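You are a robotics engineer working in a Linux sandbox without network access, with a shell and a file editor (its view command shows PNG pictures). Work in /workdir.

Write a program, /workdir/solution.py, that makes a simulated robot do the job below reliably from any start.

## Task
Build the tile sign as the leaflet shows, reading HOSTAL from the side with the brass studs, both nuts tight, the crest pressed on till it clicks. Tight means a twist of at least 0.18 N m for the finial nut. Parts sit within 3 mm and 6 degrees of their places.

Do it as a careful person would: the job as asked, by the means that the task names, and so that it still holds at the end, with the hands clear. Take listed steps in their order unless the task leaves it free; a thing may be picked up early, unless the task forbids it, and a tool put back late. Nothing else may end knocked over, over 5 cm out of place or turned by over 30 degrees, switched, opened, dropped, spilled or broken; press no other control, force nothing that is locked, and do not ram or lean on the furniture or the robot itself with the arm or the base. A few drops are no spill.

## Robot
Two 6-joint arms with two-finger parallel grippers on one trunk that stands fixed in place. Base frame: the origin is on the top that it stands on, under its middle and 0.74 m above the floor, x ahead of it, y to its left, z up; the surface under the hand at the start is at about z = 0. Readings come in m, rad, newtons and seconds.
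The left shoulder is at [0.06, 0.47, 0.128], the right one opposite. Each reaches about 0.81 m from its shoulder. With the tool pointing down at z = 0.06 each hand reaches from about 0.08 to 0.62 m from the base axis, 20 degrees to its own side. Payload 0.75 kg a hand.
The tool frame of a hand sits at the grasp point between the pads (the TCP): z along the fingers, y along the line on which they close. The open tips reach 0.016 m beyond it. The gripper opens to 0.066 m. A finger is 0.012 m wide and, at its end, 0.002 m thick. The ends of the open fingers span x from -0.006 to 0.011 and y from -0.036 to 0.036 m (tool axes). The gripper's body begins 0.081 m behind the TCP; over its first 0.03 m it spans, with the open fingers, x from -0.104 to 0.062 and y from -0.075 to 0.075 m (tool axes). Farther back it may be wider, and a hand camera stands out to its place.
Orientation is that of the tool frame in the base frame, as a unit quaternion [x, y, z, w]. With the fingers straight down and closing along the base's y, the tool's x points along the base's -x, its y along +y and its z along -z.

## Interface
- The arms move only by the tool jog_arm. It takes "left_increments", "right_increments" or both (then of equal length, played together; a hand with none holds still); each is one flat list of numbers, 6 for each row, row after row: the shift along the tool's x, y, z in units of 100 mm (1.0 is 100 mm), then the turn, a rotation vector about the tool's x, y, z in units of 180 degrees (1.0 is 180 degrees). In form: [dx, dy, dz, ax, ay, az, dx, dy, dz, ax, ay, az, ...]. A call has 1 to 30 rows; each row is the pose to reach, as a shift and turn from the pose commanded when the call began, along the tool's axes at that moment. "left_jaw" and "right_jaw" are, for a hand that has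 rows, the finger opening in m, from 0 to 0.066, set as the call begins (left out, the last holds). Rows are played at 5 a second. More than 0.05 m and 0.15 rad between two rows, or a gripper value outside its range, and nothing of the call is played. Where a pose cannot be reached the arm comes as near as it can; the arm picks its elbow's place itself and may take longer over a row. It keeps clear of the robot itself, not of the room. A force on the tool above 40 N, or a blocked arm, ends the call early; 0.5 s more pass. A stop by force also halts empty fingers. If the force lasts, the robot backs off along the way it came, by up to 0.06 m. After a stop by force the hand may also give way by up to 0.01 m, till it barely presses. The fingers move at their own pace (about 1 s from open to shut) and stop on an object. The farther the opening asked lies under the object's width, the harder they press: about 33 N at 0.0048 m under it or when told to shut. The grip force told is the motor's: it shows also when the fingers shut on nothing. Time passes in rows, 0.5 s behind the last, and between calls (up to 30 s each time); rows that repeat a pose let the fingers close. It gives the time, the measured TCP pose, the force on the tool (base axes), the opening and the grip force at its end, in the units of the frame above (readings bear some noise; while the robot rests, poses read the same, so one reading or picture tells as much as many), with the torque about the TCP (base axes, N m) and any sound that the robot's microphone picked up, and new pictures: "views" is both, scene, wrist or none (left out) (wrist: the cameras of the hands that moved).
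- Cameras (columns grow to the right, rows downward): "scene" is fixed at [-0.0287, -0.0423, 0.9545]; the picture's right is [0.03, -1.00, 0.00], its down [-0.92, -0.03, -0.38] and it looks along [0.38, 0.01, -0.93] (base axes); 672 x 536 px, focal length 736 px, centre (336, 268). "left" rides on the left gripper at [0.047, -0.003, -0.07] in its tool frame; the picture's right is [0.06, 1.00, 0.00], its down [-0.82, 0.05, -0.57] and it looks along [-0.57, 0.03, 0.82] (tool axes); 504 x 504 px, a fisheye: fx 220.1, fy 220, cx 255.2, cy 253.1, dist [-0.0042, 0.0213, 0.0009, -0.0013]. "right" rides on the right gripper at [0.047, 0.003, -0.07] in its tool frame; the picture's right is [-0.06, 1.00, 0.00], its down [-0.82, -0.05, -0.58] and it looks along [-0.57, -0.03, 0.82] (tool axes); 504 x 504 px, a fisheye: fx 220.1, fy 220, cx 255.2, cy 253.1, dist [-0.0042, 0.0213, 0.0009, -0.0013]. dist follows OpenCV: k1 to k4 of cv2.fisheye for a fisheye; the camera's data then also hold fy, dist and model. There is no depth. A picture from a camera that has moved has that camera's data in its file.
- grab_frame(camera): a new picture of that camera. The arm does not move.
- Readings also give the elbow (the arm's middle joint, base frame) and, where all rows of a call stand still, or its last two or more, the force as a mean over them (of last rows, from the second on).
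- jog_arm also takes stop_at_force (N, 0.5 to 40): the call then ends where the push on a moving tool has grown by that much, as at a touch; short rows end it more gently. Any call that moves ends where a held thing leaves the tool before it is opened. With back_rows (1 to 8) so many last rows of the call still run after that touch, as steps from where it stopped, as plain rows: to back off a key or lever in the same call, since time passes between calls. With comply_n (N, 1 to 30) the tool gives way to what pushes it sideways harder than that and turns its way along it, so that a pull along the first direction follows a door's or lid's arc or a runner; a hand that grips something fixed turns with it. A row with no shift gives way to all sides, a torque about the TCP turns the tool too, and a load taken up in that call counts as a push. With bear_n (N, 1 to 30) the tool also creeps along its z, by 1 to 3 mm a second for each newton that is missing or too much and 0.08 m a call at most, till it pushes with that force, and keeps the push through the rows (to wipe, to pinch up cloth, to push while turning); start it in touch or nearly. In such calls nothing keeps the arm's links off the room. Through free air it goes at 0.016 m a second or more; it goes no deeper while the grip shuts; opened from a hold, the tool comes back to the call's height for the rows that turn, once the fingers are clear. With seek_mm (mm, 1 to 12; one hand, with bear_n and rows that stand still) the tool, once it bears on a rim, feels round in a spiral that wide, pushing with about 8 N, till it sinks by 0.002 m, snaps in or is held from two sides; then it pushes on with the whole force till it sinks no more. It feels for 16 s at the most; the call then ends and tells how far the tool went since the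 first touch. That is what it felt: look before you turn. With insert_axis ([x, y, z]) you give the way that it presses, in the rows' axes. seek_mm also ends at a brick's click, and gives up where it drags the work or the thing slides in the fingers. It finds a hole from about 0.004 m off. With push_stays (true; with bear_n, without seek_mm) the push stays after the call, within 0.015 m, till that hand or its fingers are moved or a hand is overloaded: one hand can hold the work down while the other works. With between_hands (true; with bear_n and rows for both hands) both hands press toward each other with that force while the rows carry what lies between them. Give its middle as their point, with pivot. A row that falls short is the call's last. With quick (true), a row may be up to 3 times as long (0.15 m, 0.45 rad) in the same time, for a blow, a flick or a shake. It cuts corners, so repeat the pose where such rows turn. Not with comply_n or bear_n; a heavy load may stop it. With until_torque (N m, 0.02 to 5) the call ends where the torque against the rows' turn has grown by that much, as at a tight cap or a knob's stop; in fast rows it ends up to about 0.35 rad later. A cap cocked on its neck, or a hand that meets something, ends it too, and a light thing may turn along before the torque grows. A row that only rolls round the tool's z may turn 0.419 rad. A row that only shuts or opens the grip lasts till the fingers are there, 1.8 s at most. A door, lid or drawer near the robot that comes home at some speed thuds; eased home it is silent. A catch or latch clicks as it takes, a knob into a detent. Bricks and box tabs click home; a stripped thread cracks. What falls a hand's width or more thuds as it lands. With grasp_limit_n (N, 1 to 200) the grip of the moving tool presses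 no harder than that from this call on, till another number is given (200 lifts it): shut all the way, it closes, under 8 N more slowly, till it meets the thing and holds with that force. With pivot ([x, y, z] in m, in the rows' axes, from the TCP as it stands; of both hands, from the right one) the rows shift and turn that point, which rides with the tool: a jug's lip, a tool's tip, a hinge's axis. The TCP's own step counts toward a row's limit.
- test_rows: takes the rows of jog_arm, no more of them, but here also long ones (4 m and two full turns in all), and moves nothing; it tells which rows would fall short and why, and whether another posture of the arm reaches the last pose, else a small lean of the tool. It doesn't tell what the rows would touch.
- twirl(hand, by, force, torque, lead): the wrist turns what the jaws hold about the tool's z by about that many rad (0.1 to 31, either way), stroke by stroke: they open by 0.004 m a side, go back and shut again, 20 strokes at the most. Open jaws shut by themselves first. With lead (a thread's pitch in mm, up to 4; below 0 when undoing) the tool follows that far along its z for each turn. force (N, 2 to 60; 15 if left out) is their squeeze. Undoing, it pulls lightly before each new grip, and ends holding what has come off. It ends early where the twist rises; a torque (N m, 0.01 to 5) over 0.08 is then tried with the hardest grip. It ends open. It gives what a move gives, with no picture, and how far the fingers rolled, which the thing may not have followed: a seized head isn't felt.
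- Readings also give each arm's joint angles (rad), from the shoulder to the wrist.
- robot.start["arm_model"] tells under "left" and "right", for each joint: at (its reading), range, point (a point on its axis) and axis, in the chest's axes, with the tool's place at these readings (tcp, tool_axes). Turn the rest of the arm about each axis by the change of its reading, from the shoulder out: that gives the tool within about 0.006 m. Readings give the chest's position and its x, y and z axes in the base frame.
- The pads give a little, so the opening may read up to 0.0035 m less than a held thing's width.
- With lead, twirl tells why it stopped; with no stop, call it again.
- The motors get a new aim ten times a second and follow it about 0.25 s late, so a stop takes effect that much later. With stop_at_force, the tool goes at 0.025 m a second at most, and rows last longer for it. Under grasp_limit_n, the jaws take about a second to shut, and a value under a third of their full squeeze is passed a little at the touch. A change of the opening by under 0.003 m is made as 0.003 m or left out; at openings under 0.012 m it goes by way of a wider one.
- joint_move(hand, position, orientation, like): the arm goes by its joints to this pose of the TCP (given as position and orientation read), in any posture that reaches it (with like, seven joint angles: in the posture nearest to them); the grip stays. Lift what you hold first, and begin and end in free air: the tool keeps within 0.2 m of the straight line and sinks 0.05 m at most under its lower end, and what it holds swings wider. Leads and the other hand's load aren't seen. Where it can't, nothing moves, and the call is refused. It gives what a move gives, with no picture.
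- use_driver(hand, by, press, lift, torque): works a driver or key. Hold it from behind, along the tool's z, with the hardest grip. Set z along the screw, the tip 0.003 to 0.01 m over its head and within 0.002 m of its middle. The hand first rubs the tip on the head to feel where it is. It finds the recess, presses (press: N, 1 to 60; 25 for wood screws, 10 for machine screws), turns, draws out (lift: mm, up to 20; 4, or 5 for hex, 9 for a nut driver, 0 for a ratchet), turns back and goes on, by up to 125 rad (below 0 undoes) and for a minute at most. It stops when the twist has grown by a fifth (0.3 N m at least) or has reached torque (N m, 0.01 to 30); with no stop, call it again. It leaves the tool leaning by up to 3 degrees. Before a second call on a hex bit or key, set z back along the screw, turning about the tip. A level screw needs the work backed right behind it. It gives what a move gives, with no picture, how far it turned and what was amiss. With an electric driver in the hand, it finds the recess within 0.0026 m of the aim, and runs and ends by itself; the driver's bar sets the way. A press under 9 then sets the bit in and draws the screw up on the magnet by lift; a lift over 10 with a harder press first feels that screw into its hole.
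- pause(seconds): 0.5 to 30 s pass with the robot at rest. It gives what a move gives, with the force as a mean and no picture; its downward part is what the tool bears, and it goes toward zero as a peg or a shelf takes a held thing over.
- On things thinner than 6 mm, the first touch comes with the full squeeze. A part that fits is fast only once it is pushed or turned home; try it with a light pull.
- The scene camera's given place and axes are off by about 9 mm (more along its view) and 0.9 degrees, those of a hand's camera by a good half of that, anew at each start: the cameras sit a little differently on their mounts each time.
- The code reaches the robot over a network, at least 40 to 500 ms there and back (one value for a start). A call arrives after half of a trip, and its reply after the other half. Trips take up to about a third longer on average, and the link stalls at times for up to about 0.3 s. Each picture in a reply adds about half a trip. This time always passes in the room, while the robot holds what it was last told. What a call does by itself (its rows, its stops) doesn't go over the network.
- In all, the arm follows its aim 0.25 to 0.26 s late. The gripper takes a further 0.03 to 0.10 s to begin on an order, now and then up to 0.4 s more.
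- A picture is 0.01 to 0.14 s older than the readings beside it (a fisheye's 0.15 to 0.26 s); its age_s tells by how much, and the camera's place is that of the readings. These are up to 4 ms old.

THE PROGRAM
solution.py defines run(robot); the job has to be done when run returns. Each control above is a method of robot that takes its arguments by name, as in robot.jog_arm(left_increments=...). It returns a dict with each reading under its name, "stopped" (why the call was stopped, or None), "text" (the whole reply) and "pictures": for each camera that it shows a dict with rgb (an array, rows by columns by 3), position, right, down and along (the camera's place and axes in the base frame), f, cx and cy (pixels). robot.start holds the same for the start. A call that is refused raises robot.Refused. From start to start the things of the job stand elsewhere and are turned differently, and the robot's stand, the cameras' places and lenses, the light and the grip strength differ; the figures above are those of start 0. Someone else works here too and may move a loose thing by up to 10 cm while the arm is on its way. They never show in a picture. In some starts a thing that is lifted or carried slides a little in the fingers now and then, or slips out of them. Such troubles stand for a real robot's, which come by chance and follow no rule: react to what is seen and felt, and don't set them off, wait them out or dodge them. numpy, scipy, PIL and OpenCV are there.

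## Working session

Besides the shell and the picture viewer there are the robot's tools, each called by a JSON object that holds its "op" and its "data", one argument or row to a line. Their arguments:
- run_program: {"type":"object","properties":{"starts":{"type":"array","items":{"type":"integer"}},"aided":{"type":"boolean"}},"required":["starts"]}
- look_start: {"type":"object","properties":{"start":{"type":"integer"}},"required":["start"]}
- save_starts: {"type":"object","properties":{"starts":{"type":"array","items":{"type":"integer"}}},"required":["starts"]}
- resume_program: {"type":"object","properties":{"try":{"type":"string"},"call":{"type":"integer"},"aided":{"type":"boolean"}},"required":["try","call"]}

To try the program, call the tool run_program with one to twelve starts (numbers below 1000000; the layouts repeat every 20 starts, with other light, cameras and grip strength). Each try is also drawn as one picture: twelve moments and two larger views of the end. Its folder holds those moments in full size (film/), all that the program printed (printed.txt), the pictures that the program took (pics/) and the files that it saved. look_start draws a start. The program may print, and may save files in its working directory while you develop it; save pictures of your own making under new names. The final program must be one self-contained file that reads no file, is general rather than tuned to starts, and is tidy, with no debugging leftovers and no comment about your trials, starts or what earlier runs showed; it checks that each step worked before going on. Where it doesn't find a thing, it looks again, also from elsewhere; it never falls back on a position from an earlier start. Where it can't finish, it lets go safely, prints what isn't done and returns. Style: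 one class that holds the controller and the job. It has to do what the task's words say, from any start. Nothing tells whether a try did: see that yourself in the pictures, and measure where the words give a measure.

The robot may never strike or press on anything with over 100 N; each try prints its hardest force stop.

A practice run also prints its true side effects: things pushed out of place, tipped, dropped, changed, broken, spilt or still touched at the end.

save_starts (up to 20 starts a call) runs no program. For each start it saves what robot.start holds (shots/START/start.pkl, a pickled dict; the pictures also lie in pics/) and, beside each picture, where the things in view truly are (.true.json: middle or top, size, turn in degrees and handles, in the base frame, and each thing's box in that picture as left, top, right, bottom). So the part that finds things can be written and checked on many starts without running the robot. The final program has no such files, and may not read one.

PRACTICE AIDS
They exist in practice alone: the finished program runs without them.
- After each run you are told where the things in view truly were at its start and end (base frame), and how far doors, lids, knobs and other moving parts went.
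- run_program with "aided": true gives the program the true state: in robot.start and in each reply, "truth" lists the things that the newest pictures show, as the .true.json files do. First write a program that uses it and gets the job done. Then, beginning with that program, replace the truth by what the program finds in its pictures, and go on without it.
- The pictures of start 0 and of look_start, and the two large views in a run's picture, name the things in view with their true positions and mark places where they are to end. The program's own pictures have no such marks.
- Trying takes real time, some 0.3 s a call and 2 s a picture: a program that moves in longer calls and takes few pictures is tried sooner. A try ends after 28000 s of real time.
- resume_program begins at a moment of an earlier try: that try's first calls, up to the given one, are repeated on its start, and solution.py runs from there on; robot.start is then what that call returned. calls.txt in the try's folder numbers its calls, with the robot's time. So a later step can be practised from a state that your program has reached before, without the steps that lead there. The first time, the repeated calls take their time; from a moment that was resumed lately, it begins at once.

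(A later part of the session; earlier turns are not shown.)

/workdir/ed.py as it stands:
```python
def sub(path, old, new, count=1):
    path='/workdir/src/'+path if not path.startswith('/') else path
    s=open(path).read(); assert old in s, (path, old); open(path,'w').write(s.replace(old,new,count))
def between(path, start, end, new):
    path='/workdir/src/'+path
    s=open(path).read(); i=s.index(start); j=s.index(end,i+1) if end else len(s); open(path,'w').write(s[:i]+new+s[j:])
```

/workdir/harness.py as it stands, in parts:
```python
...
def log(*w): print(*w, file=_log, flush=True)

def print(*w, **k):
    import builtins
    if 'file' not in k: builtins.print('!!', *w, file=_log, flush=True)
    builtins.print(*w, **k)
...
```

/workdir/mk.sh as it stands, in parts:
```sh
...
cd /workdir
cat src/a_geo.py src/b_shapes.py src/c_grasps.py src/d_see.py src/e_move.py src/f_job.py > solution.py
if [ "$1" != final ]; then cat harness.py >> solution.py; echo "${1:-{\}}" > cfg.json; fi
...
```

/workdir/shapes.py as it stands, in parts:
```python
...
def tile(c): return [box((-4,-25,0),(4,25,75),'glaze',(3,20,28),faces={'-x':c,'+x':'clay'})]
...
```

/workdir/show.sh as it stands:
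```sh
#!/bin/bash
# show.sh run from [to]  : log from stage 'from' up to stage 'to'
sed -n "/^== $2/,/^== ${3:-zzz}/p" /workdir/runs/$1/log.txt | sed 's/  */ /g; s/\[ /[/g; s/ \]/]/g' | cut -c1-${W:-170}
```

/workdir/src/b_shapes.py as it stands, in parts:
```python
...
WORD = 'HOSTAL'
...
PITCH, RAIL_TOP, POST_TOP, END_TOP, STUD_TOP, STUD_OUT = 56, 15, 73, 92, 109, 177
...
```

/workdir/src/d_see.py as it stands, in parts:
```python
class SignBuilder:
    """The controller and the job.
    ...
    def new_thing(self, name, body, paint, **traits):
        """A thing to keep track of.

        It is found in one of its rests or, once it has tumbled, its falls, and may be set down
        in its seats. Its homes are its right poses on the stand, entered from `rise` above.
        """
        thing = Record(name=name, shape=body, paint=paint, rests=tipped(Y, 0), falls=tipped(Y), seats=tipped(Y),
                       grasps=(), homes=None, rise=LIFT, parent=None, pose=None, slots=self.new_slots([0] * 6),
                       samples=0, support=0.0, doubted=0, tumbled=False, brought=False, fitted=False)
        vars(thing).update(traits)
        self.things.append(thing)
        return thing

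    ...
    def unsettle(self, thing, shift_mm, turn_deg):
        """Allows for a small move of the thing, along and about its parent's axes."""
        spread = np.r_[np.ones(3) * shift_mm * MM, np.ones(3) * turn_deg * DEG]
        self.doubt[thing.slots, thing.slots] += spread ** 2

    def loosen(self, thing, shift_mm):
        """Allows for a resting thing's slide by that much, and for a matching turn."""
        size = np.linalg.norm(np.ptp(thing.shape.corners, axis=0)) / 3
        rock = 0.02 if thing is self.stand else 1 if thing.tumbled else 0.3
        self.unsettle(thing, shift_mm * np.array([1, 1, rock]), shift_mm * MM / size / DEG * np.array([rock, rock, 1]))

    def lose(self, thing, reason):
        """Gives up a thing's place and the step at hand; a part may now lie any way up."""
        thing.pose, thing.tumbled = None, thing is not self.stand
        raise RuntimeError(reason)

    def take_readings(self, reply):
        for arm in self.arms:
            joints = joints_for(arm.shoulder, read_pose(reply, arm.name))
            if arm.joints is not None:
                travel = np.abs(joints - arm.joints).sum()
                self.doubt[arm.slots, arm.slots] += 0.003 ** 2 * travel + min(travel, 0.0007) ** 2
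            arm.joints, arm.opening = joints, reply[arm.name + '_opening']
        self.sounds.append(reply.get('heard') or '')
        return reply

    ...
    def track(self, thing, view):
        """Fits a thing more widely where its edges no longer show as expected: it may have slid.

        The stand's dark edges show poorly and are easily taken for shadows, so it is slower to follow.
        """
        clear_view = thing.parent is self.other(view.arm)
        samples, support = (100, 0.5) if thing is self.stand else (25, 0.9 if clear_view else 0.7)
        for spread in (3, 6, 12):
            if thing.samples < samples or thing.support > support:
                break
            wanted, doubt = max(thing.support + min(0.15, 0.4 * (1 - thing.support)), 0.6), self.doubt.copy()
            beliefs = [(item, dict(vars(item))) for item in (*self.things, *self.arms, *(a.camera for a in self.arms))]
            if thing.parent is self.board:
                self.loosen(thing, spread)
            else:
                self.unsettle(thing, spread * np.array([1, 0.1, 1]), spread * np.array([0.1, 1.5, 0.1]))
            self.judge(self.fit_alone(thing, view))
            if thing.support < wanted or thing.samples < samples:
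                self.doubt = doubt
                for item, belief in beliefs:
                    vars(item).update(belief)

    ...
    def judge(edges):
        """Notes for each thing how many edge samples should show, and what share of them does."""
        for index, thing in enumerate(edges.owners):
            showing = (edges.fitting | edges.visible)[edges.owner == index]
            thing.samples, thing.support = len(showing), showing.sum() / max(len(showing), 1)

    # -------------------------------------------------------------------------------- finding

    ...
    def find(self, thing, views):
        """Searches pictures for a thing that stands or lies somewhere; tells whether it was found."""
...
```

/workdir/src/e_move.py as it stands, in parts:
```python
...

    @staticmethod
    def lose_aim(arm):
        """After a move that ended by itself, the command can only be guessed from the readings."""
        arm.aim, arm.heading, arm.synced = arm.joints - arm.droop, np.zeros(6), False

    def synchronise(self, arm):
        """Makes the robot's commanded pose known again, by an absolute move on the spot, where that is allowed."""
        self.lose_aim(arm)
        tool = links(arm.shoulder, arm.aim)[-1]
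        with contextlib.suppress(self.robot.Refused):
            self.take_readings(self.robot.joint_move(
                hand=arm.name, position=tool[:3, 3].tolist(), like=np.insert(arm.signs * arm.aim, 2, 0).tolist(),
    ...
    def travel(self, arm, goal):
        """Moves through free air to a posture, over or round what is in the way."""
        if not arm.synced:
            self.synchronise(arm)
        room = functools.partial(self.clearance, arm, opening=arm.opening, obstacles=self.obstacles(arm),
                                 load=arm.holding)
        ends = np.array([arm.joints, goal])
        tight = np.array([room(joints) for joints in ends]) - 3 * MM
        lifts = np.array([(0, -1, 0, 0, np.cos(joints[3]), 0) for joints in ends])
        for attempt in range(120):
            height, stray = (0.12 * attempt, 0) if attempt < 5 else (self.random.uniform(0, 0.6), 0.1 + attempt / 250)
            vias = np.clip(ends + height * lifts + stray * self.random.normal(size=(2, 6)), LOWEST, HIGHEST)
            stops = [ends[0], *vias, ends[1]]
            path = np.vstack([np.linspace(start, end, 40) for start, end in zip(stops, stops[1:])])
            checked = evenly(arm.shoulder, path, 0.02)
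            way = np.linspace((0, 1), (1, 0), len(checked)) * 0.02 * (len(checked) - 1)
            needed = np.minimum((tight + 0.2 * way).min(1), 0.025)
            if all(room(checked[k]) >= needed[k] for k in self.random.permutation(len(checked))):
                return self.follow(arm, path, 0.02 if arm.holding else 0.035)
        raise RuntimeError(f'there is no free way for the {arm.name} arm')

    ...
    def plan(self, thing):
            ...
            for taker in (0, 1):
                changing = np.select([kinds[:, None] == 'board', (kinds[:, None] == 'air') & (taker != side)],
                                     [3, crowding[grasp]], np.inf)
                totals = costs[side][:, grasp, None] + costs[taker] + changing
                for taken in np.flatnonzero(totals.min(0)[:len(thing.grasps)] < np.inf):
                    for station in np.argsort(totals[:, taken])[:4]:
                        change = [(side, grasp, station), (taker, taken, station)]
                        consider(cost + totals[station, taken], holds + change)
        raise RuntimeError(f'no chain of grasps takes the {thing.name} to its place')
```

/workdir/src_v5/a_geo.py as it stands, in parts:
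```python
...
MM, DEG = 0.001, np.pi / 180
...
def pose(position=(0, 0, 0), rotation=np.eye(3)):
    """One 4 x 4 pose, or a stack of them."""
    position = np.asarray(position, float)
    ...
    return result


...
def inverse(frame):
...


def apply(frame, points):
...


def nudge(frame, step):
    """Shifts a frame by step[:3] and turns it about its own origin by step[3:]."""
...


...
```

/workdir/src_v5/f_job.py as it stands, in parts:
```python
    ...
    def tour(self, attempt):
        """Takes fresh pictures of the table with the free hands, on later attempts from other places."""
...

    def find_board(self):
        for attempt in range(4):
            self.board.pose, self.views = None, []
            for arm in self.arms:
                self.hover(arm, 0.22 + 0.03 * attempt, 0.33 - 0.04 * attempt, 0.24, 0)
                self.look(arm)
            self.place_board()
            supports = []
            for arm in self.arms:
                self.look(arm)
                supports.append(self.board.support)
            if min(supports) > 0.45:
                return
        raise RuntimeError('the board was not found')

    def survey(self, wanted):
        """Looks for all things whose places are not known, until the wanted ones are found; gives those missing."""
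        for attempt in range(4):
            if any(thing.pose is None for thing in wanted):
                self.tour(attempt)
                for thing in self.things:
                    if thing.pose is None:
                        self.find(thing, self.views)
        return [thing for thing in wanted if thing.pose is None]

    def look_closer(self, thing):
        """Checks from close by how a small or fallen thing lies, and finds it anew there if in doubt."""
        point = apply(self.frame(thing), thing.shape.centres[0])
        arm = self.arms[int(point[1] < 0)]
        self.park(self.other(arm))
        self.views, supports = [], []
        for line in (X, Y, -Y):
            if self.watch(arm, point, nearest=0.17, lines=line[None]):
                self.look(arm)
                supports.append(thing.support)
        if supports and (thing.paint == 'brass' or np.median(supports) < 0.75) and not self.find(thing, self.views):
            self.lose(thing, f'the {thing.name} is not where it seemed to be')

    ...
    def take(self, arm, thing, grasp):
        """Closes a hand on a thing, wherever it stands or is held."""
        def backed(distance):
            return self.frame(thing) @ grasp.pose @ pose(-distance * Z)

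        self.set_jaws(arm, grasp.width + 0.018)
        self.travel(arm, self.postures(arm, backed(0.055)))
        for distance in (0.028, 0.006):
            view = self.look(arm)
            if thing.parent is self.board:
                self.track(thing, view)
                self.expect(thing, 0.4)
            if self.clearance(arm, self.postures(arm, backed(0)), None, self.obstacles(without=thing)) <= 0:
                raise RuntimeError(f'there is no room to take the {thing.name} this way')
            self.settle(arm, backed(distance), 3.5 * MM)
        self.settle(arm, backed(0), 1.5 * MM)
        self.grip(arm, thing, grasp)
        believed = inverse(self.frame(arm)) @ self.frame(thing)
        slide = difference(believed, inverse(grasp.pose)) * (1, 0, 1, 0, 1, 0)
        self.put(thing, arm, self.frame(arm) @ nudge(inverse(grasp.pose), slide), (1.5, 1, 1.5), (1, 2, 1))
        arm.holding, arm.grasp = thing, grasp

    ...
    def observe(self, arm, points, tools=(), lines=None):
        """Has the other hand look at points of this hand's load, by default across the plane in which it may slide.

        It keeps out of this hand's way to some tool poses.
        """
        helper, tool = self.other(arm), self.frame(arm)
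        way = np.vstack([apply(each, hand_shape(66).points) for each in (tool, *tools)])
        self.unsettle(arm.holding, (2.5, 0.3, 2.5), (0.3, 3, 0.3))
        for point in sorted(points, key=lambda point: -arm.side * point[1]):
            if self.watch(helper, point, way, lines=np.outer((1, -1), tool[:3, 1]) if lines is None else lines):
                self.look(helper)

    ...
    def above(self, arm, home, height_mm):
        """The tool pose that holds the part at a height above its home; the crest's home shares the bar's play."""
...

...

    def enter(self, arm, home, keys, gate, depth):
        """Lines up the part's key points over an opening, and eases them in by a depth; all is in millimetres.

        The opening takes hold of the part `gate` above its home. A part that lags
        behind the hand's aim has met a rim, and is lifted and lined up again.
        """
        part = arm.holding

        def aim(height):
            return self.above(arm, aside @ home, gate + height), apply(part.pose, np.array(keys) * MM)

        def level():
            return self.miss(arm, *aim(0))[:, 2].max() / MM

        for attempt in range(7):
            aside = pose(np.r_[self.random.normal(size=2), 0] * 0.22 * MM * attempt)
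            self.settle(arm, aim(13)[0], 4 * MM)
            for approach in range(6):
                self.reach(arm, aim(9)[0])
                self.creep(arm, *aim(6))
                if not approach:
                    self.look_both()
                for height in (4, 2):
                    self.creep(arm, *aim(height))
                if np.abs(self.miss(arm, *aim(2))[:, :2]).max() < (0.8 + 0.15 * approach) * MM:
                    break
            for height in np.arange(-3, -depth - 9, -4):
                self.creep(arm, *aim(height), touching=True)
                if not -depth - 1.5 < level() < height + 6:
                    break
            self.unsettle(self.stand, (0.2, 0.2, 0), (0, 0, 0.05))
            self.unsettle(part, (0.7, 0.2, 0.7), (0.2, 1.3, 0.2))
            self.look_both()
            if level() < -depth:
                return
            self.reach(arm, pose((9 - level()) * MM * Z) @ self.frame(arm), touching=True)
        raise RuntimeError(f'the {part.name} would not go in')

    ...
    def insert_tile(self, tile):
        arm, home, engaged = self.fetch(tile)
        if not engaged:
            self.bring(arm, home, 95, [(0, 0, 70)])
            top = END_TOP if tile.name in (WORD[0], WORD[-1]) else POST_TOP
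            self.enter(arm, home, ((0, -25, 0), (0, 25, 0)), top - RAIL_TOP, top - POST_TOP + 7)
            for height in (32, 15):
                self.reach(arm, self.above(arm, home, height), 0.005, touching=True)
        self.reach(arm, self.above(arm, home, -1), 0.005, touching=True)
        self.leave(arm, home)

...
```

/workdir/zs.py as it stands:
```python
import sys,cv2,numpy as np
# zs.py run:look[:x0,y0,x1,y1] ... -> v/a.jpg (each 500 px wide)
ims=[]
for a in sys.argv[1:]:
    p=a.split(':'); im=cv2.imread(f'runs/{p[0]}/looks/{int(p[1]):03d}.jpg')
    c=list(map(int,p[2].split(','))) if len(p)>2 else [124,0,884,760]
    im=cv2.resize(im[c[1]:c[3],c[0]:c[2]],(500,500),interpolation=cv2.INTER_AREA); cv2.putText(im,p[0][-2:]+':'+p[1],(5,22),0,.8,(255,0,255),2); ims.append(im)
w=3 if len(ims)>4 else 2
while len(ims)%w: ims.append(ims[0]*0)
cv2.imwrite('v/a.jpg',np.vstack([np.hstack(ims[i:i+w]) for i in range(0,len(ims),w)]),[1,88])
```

View /workdir/v/a.jpg

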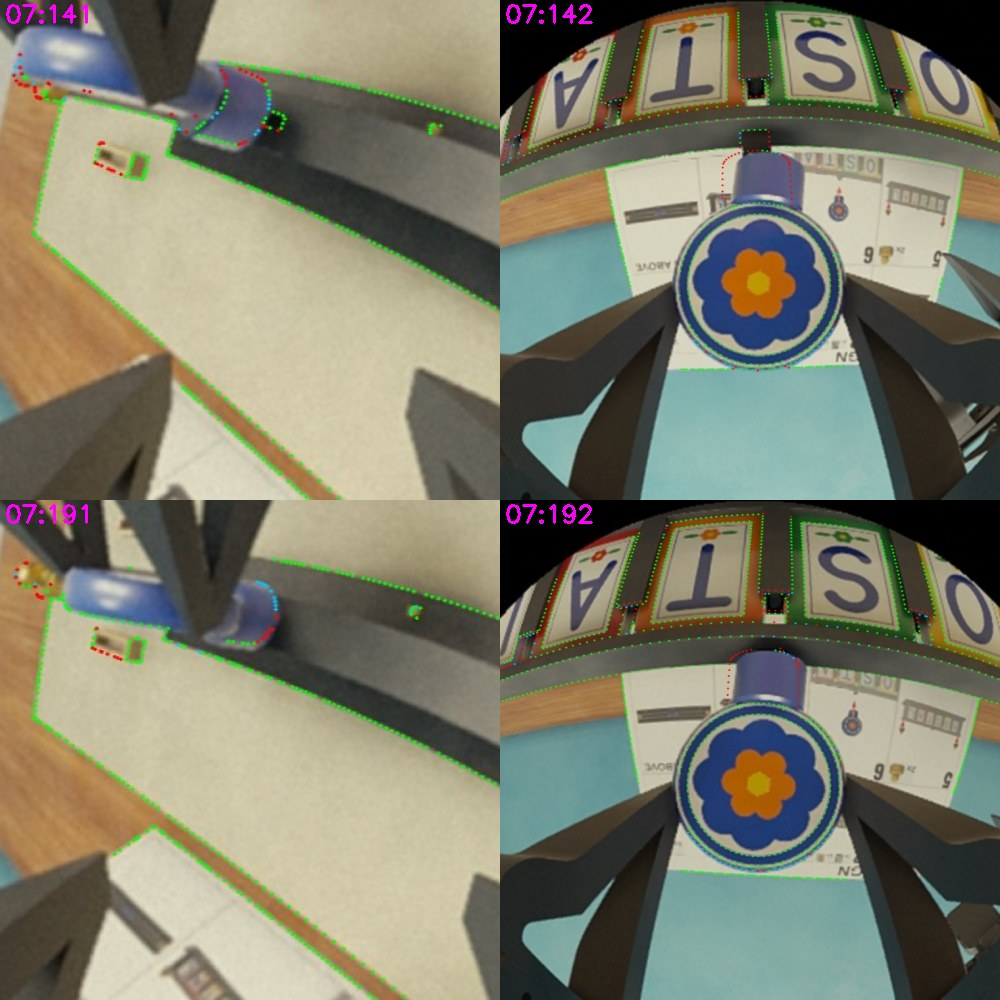

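```bash
cd /workdir; cat > /tmp/e.py <<'E'
from ed import *
sub('d_see.py', """    def lose(self, thing, reason):""", """    def slacken(self, thing, shift_mm):
        \"\"\"Allows for a held thing's slide between the pads; the round crest may also roll between them.\"\"\"
        across = 0.1 + 0.1 * shift_mm
        self.unsettle(thing, (shift_mm, across, shift_mm), (across, 1.5 * shift_mm, across))
        roll = thing.pose[:3, 0] * 2 * DEG * shift_mm * (thing is self.crest)
        self.doubt[np.ix_(thing.slots[3:], thing.slots[3:])] += np.outer(roll, roll)

    def lose(self, thing, reason):""")
sub('d_see.py', """            if thing.parent is self.board:
                self.loosen(thing, spread)
            else:
                self.unsettle(thing, spread * np.array([1, 0.1, 1]), spread * np.array([0.1, 1.5, 0.1]))
""", """            (self.loosen if thing.parent is self.board else self.slacken)(thing, spread)
""")
sub('f_job.py', "nudge(inverse(grasp.pose), slide), (1.5, 1, 1.5), (1, 2, 1))\n", "nudge(inverse(grasp.pose), slide), 1, 1)\n        self.slacken(thing, 1.2)\n")
sub('f_job.py', "self.unsettle(arm.holding, (2.5, 0.3, 2.5), (0.3, 3, 0.3))", "self.slacken(arm.holding, 2.3)")
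sub('f_job.py', "self.unsettle(part, (0.7, 0.2, 0.7), (0.2, 1.3, 0.2))", "self.slacken(part, 0.8)")
sub('e_move.py', "tight = np.array([room(joints) for joints in ends]) - 3 * MM", "tight = np.array([min(room(joints), 0.016) for joints in ends]) - 3 * MM")
E
PYTHONPATH=. python /tmp/e.py; grep -B40 'would not go in' runs/040_start146/log.txt | sed 's/  */ /g' | cut -c1-150 | tail -32; W=190 ./show.sh 040_start146 'L at' 'bar at' | grep 'plan\|!!'
```

```text
 refit 0.97/30
 #387 look92 r stand:93/268 L:97/30 L@[ -1.7 -139.3 66.5][1.3 0.2 0.3]
 #388 reach l by[ 0. 0. 34.] err[-1.1 0.1 -1.1][-0.1 -0.1 -0.2] F[ 0.2 -0.9 -2.5]
 #389 reach l by[-0.1 -1.5 5.3] err[-0.4 0.2 -1.4][-0.1 -0.1 0.1] F[-2.3 2.8 -0.9]
 #390 reach l by[ 0.4 -0.2 -2.6] err[-0.2 -0.4 1.1][-0.1 -0. -0.2] F[-0.5 -1.2 1.4]
 #391 creep l to[-0.2 -0.5 -1.7 -0.4 -0.6 -1.7] [ 0. 0.2 -0.2] F[ 0.6 -1. 0.4]
 #392 look93 l stand:93/58 bar:37/46 L:100/30 L@[ 0.2 -139.1 95. ][-0.3 0. -0.3]
 refit 0.91/55
 refit 0.83/52
 refit 0.90/51
 #393 look94 r stand:93/270 L:87/54 L@[ 0. -140.2 95.2][-1.3 0.2 -0.5]
 #394 creep l to[ 1.9 -0.7 2.7 1.6 -0.7 2.1] [ 0.7 -0.3 -0.4] F[ 2. -2.5 -0.8]
 #395 creep l to[ 0.2 1.5 0. -0.2 1.5 -0.5] [ 0.7 -0.2 -0.4] F[ 2.9 -3.8 0. ]
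 #396 reach l by[ 0.4 -0.7 7.5] err[ 0.4 -0.1 0.6][0. 0.1 0.2] F[ 0. -0.3 -1.5]
 #397 creep l to[ 0. -0.4 1.4 0.2 -0.4 1.6] [-0.3 -0. 0.2] F[ 1.5 -3.5 0.6]
 #398 creep l to[ 0. -0.1 0.8 0.2 -0.1 1. ] [-0.2 -0.1 0.2] F[ 2.8 -2. 0.7]
 #399 creep l to[ 0.1 0.2 -0.2 0.3 0.2 -0. ] [-0.2 -0.1 0.2] F[ 2.7 -2.7 1.1]
 #400 creep l to[ 0.3 0.5 -1.8 0.6 0.6 -1.8] [ 0.1 -0. 0.3] F[-0.7 0.3 0.6]
 #401 creep l to[-0.9 0.6 -3.5 -0.5 0.6 -4. ] [0.6 0.5 0.4] F[ 0.5 1.2 -0.4]
 #402 creep l to[-1.3 0.6 -2.6 -1.1 0.6 -3.6] [1. 0.7 0.2] F[-1. 0.3 0.2]
 #403 creep l to[-1.4 0.7 -1.8 -1.4 0.7 -3.1] [1.3 1.1 0. ] F[-1. 0.3 -0.5]
 #404 creep l to[-1.1 0.5 -1.6 -1. 0.5 -3.1] [1.5 1.4 0.1] F[-1.2 1. -0.7]
 #405 creep l to[-0.7 0.6 -1.8 -0.5 0.6 -3.2] [1.5 1.6 0.2] F[ 1.8 -3.4 -1.2]
 #406 creep l to[-0.7 0.5 2.1 -0.5 0.5 0.8] [1.3 1.7 0.3] F[ 1. -1.3 2.2]
 #407 creep l to[-0.4 0.7 5.9 -0.3 0.7 4.7] [1.1 1.6 0.2] F[-0.4 0.1 5.1]
 #408 look95 l stand:92/92 bar:49/59 L:100/28 L@[ 0.5 -139.9 67. ][-0.9 -1.5 0.2]
 refit 0.80/41
 refit 0.80/40
 refit 0.85/41
 #409 look96 r stand:93/264 L:83/41 L@[ 0.5 -139.7 67.1][-0.8 -1.5 0.2]
 #410 reach l by[ 0. 0. 33.6] err[-0.1 -0.6 -2.8][0.3 0.3 0.1] F[-0.4 -1. -1.4]
!! L: the L would not go in
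 plan L r:start:75 r:air:49 l:air:65 l:goal:15
 plan L r:start:75 r:air:42 l:air:70 l:goal:30
 plan L l:start:71 l:goal:30
!! L: the L would not go in
 plan L l:start:30 l:goal:28
```

```bash
cd /workdir; W=190 ./show.sh 040_start146 'L at' 'bar at' | grep 'look.* r .*L@\|!!' | cut -c1-120 | tail -24; cat > t48.py <<'E'
# attempts per insertion, from logs: looks right after touching creeps
import re,glob,sys,collections
C=collections.defaultdict(list)
for f in sorted(sum((glob.glob(f'runs/{p}*/log.txt') for p in sys.argv[1:]),[])):
    L=open(f).read().split('\n'); stage=None; n=0; prev=''; run=0
    for l in L+['== end at']:
        m=re.match(r'== (.*) at',l)
        if m:
            if stage and n: C[stage if len(stage)>1 else ('end tile' if stage in 'HL' else 'tile')].append((n,f[5:-8]))
            stage=m[1]; n=0
        if ' creep ' in l: run+=1
        elif 'refit' in l: pass
        elif ' look' in l:
            if run>=2: n+=1
            run=0
        else: run=0
for k,v in C.items(): print(k, sorted(collections.Counter(n for n,_ in v).items()), [(n,r) for n,r in v if n>3])
E
python t48.py 030 031 040
```

```text
 #306 look74 r stand:95/283 L:95/42 L@[0.3 -140.4 97.9][0.5 -0.1 -0.2]
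 #318 look76 r stand:91/277 L:97/32 L@[-0.6 -139.7 66.9][2. 0.3 -0.1]
 #324 look78 r stand:94/276 L:92/51 L@[-0.9 -142.1 96.3][-0. 0. 0.4]
 #333 look80 r stand:92/271 L:94/51 L@[0.2 -138.2 83.7][-1.8 1.6 -0.3]
 #339 look82 r stand:95/266 L:88/51 L@[1. -141.2 98.4][-0.2 -0.4 -0.3]
 #351 look84 r stand:92/256 L:85/34 L@[1.8 -140.4 66.6][0.1 0.1 0.2]
 #357 look86 r stand:95/272 L:91/57 L@[-0.7 -140.4 97.6][0. 0. 0.2]
 #369 look88 r stand:93/262 L:94/34 L@[-1.5 -138.6 66.8][2.8 0.1 0.4]
 #375 look90 r stand:94/279 L:89/57 L@[-1.8 -140.7 97.8][-2.4 0.3 -0.2]
 #387 look92 r stand:93/268 L:97/30 L@[-1.7 -139.3 66.5][1.3 0.2 0.3]
 #393 look94 r stand:93/270 L:87/54 L@[0. -140.2 95.2][-1.3 0.2 -0.5]
 #409 look96 r stand:93/264 L:83/41 L@[0.5 -139.7 67.1][-0.8 -1.5 0.2]
!! L: the L would not go in
 #420 look98 r stand:98/407 L:100/81 L@[-0.9 -138.1 109.8][1.4 -0.2 -0.1]
 #425 look100 r stand:98/404 L:98/86 L@[0. -141. 97.9][-0.3 -0. -0.1]
 #441 look102 r stand:97/398 L:98/66 L@[-0.9 -139.4 69.6][1. 0.5 -0.1]
 #447 look104 r stand:97/396 L:100/80 L@[-0.1 -140.5 96.9][0. -0.1 -0.]
 #459 look106 r stand:97/393 L:97/61 L@[-1.1 -139.9 69.5][0.8 0.9 0.5]
 #465 look108 r stand:98/404 L:99/80 L@[-1.1 -139.1 98.9][0.6 0.2 -0.2]
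 #477 look110 r stand:97/393 L:98/63 L@[-0.4 -139.7 69.8][0.6 0.8 0.]
 #483 look112 r stand:99/402 L:98/80 L@[-1.4 -140.5 99.2][0.2 0.1 -0.3]
 #495 look114 r stand:97/402 L:92/66 L@[-0.2 -139.9 69.9][0.1 0.5 -0.2]
 #501 look116 r stand:98/400 L:98/85 L@[0.1 -141.5 98.5][0.2 -0. -0.1]
 #513 look118 r stand:97/392 L:98/53 L@[-1.9 -143.4 60.5][-0.5 1. -0.3]
end tile [(1, 44), (2, 5), (6, 1), (8, 1), (12, 1)] [(6, '031_start82'), (12, '040_start146'), (8, '040_start166')]
tile [(1, 98), (2, 3), (3, 1)] []
bar [(1, 18), (2, 4)] []
first nut [(1, 18), (2, 2), (3, 1), (5, 2)] [(5, '040_start108'), (5, '040_start126')]
second nut [(1, 22)] []
crest [(1, 13), (2, 1), (3, 3), (4, 1), (6, 1), (13, 1)] [(13, '040_start107'), (6, '040_start166'), (4, '040_start199')]
```

```bash
cd /workdir; python zs.py 040_start146:112:300,100,700,500 040_start146:114:300,100,700,500 040_start146:118:300,100,700,500 040_start146:111 040_start146:113 040_start146:96:300,100,700,500
```

```text
(no output)
```

View /workdir/v/a.jpg

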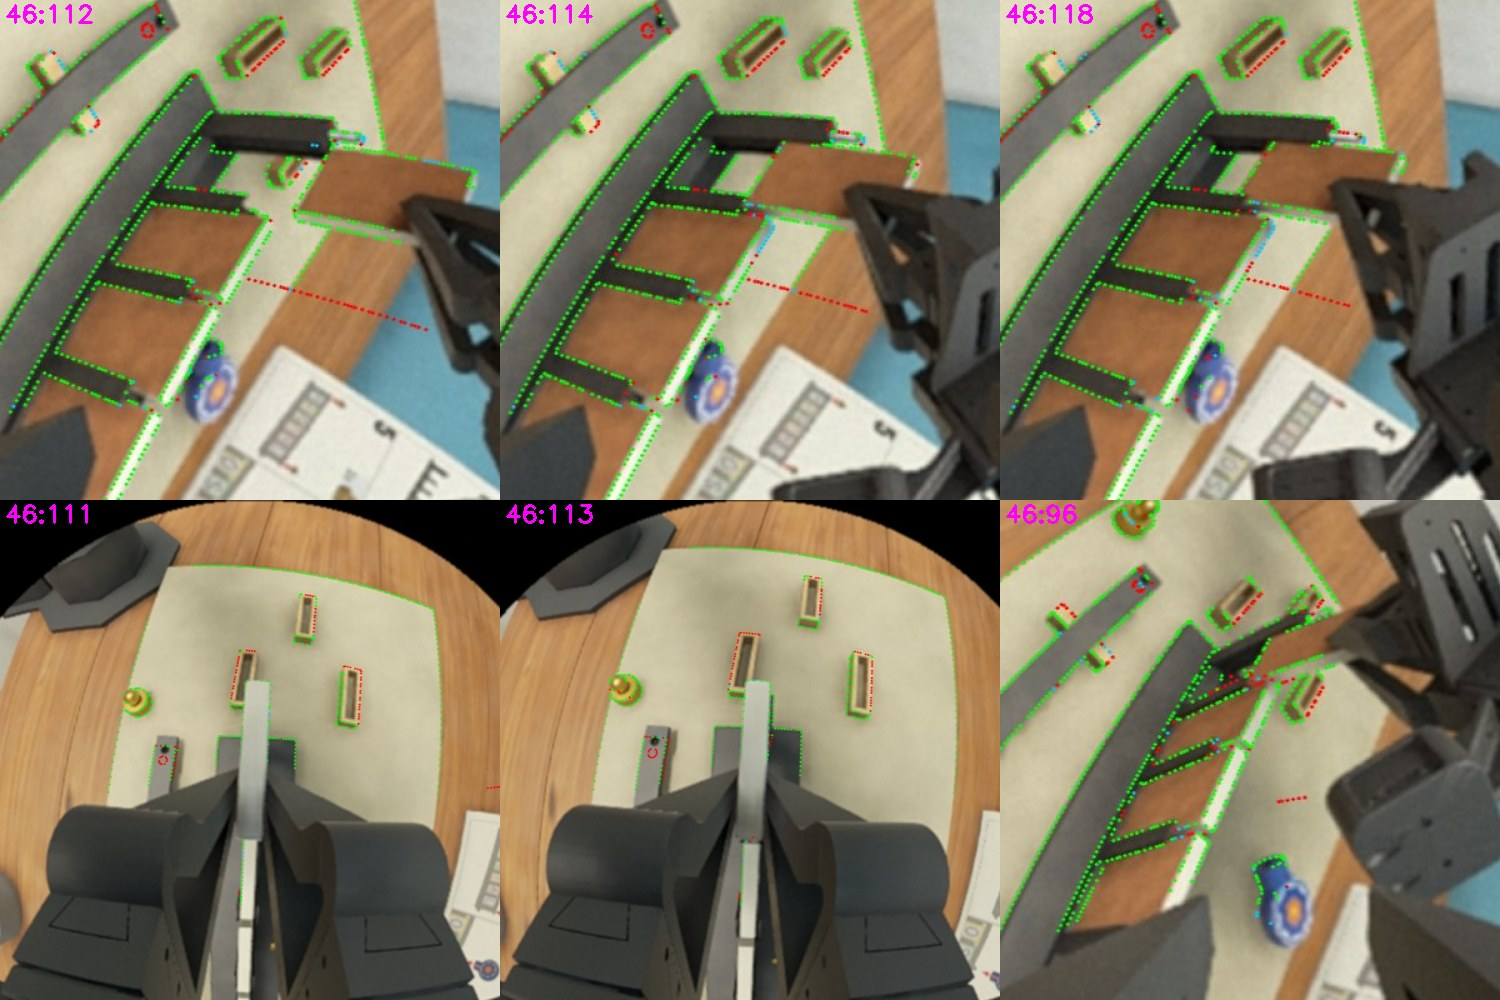

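```bash
cd /workdir; cat > /tmp/e.py <<'E'
from ed import *
sub('f_job.py', '''    def enter(self, arm, home, keys, gate, depth):
        """Lines up the part's key points over an opening, and eases them in by a depth; all is in millimetres.

        The opening takes hold of the part `gate` above its home. A part that lags
        behind the hand's aim has met a rim, and is lifted and lined up again.
        """
        part = arm.holding

        def aim(height):
            return self.above(arm, aside @ home, gate + height), apply(part.pose, np.array(keys) * MM)
''', '''    def enter(self, arm, home, keys, gate, depth, lean=0):
        """Lines up the part's key points over an opening, and eases them in by a depth; all is in millimetres.

        The opening takes hold of the part `gate` above its home; well inside, the part may lean along the
        stand on a side that guides it. A part that lags behind the hand's aim has met a rim, and is lifted
        and lined up again.
        """
        part = arm.holding

        def aim(height):
            shift = (aside + lean * (height < -12) * Y) * MM
            return self.above(arm, pose(shift) @ home, gate + height), apply(part.pose, np.array(keys) * MM)
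''')
sub('f_job.py', "aside = pose(np.r_[self.random.normal(size=2), 0] * 0.22 * MM * attempt)", "aside = np.r_[self.random.normal(size=2), 0] * 0.28 * attempt")
sub('f_job.py', """            top = END_TOP if tile.name in (WORD[0], WORD[-1]) else POST_TOP
            self.enter(arm, home, ((0, -25, 0), (0, 25, 0)), top - RAIL_TOP, top - POST_TOP + 7)
""", """            end = (tile is self.tiles[0]) - (tile is self.tiles[-1])
            top = END_TOP if end else POST_TOP
            self.enter(arm, home, ((0, -25, 0), (0, 25, 0)), top - RAIL_TOP, top - POST_TOP + 9, lean=1.8 * end)
""")
sub('f_job.py', """                    self.lose(thing, f'the {thing.name} is not""", """                    self.lose(thing, f'the {thing.name} is not""") if False else None
E
PYTHONPATH=. python /tmp/e.py; grep -n 'def insert_tile' -A14 src/f_job.py
```

```text
250:    def insert_tile(self, tile):
251-        arm, home, engaged = self.fetch(tile)
252-        if not engaged:
253-            self.bring(arm, home, 95, [(0, 0, 70)])
254-            end = (tile is self.tiles[0]) - (tile is self.tiles[-1])
255-            top = END_TOP if end else POST_TOP
256-            self.enter(arm, home, ((0, -25, 0), (0, 25, 0)), top - RAIL_TOP, top - POST_TOP + 9, lean=1.8 * end)
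257-            for height in (32, 15):
258-                self.reach(arm, self.above(arm, home, height), 0.005, touching=True)
259-        self.reach(arm, self.above(arm, home, -1), 0.005, touching=True)
260-        self.leave(arm, home)
261-
262-    def place_bar(self, bar):
263-        arm, home, engaged = self.fetch(bar)
264-        if not engaged:
```

```bash
cd /workdir; cat > /tmp/e.py <<'E'
from ed import *
sub('d_see.py', "            thing.samples, thing.support = len(showing), showing.sum() / max(len(showing), 1)\n",
"            thing.samples, thing.support = len(showing), showing.sum() / max(len(showing), 1)\n            thing.credit += thing.samples * (thing.support - 0.4)\n")
sub('d_see.py', '''"""Notes for each thing how many edge samples should show, and what share of them does."""''', '''"""Notes for each thing how many edge samples should show and what share does; that adds to its credit."""''')
sub('d_see.py', "samples=0, support=0.0, doubted=0, tumbled=False, brought=False, fitted=False)", "samples=0, support=0.0, credit=0.0, doubted=0, tumbled=False, brought=False, fitted=False)")
between('f_job.py', "    def survey(", "    def look_closer(", '''    def survey(self, wanted):
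        """Looks for things until the wanted ones are found; gives those missing.

        Loose things that the new pictures do not show in their believed places are looked for too.
        """
        for attempt in range(4):
            if all(thing.pose is not None for thing in wanted):
                break
            for thing in self.things:
                thing.credit = 0.0
            self.tour(attempt)
            for thing in self.things:
                if thing.credit < -15 and thing.parent is self.board:
                    self.forget(thing)
            for thing in self.things:
                if thing.pose is None:
                    self.find(thing, self.views)
        return [thing for thing in wanted if thing.pose is None]

''')
between('d_see.py', "    def lose(self, thing, reason):", "    def take_readings(", '''    @staticmethod
    def forget(thing):
        """Gives up a thing's place; a part may now lie any way up."""
        thing.pose, thing.tumbled = None, bool(thing.grasps)

    def lose(self, thing, reason):
        """Gives up a thing's place, and with it the step at hand."""
        self.forget(thing)
        raise RuntimeError(reason)

''')
sub('e_move.py', "        raise RuntimeError(f'no chain of grasps takes the {thing.name} to its place')", "        if not holder:\n            self.forget(thing)\n        raise RuntimeError(f'no chain of grasps takes the {thing.name} to its place')")
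sub('/workdir/harness.py', "    def find_board(self)", "    def forget(self, thing):\n        log('   FORGET', thing.name, round(thing.credit)); SignBuilder.forget(thing)\n    def find_board(self)")
E
PYTHONPATH=. python /tmp/e.py; awk 'length>120' src/*.py; ./mk.sh '{"save":1,"drops":{"200":{"H":1.3,"T":0.6},"201":{"O":1.2,"crest":1.5},"202":{"S":1.6,"first nut":1.5},"203":{"A":1.4,"bar":1.5},"204":{"L":1.2,"second nut":1.6},"205":{"H":1.7,"L":1.5}}}'
```

```text
(no output)
```

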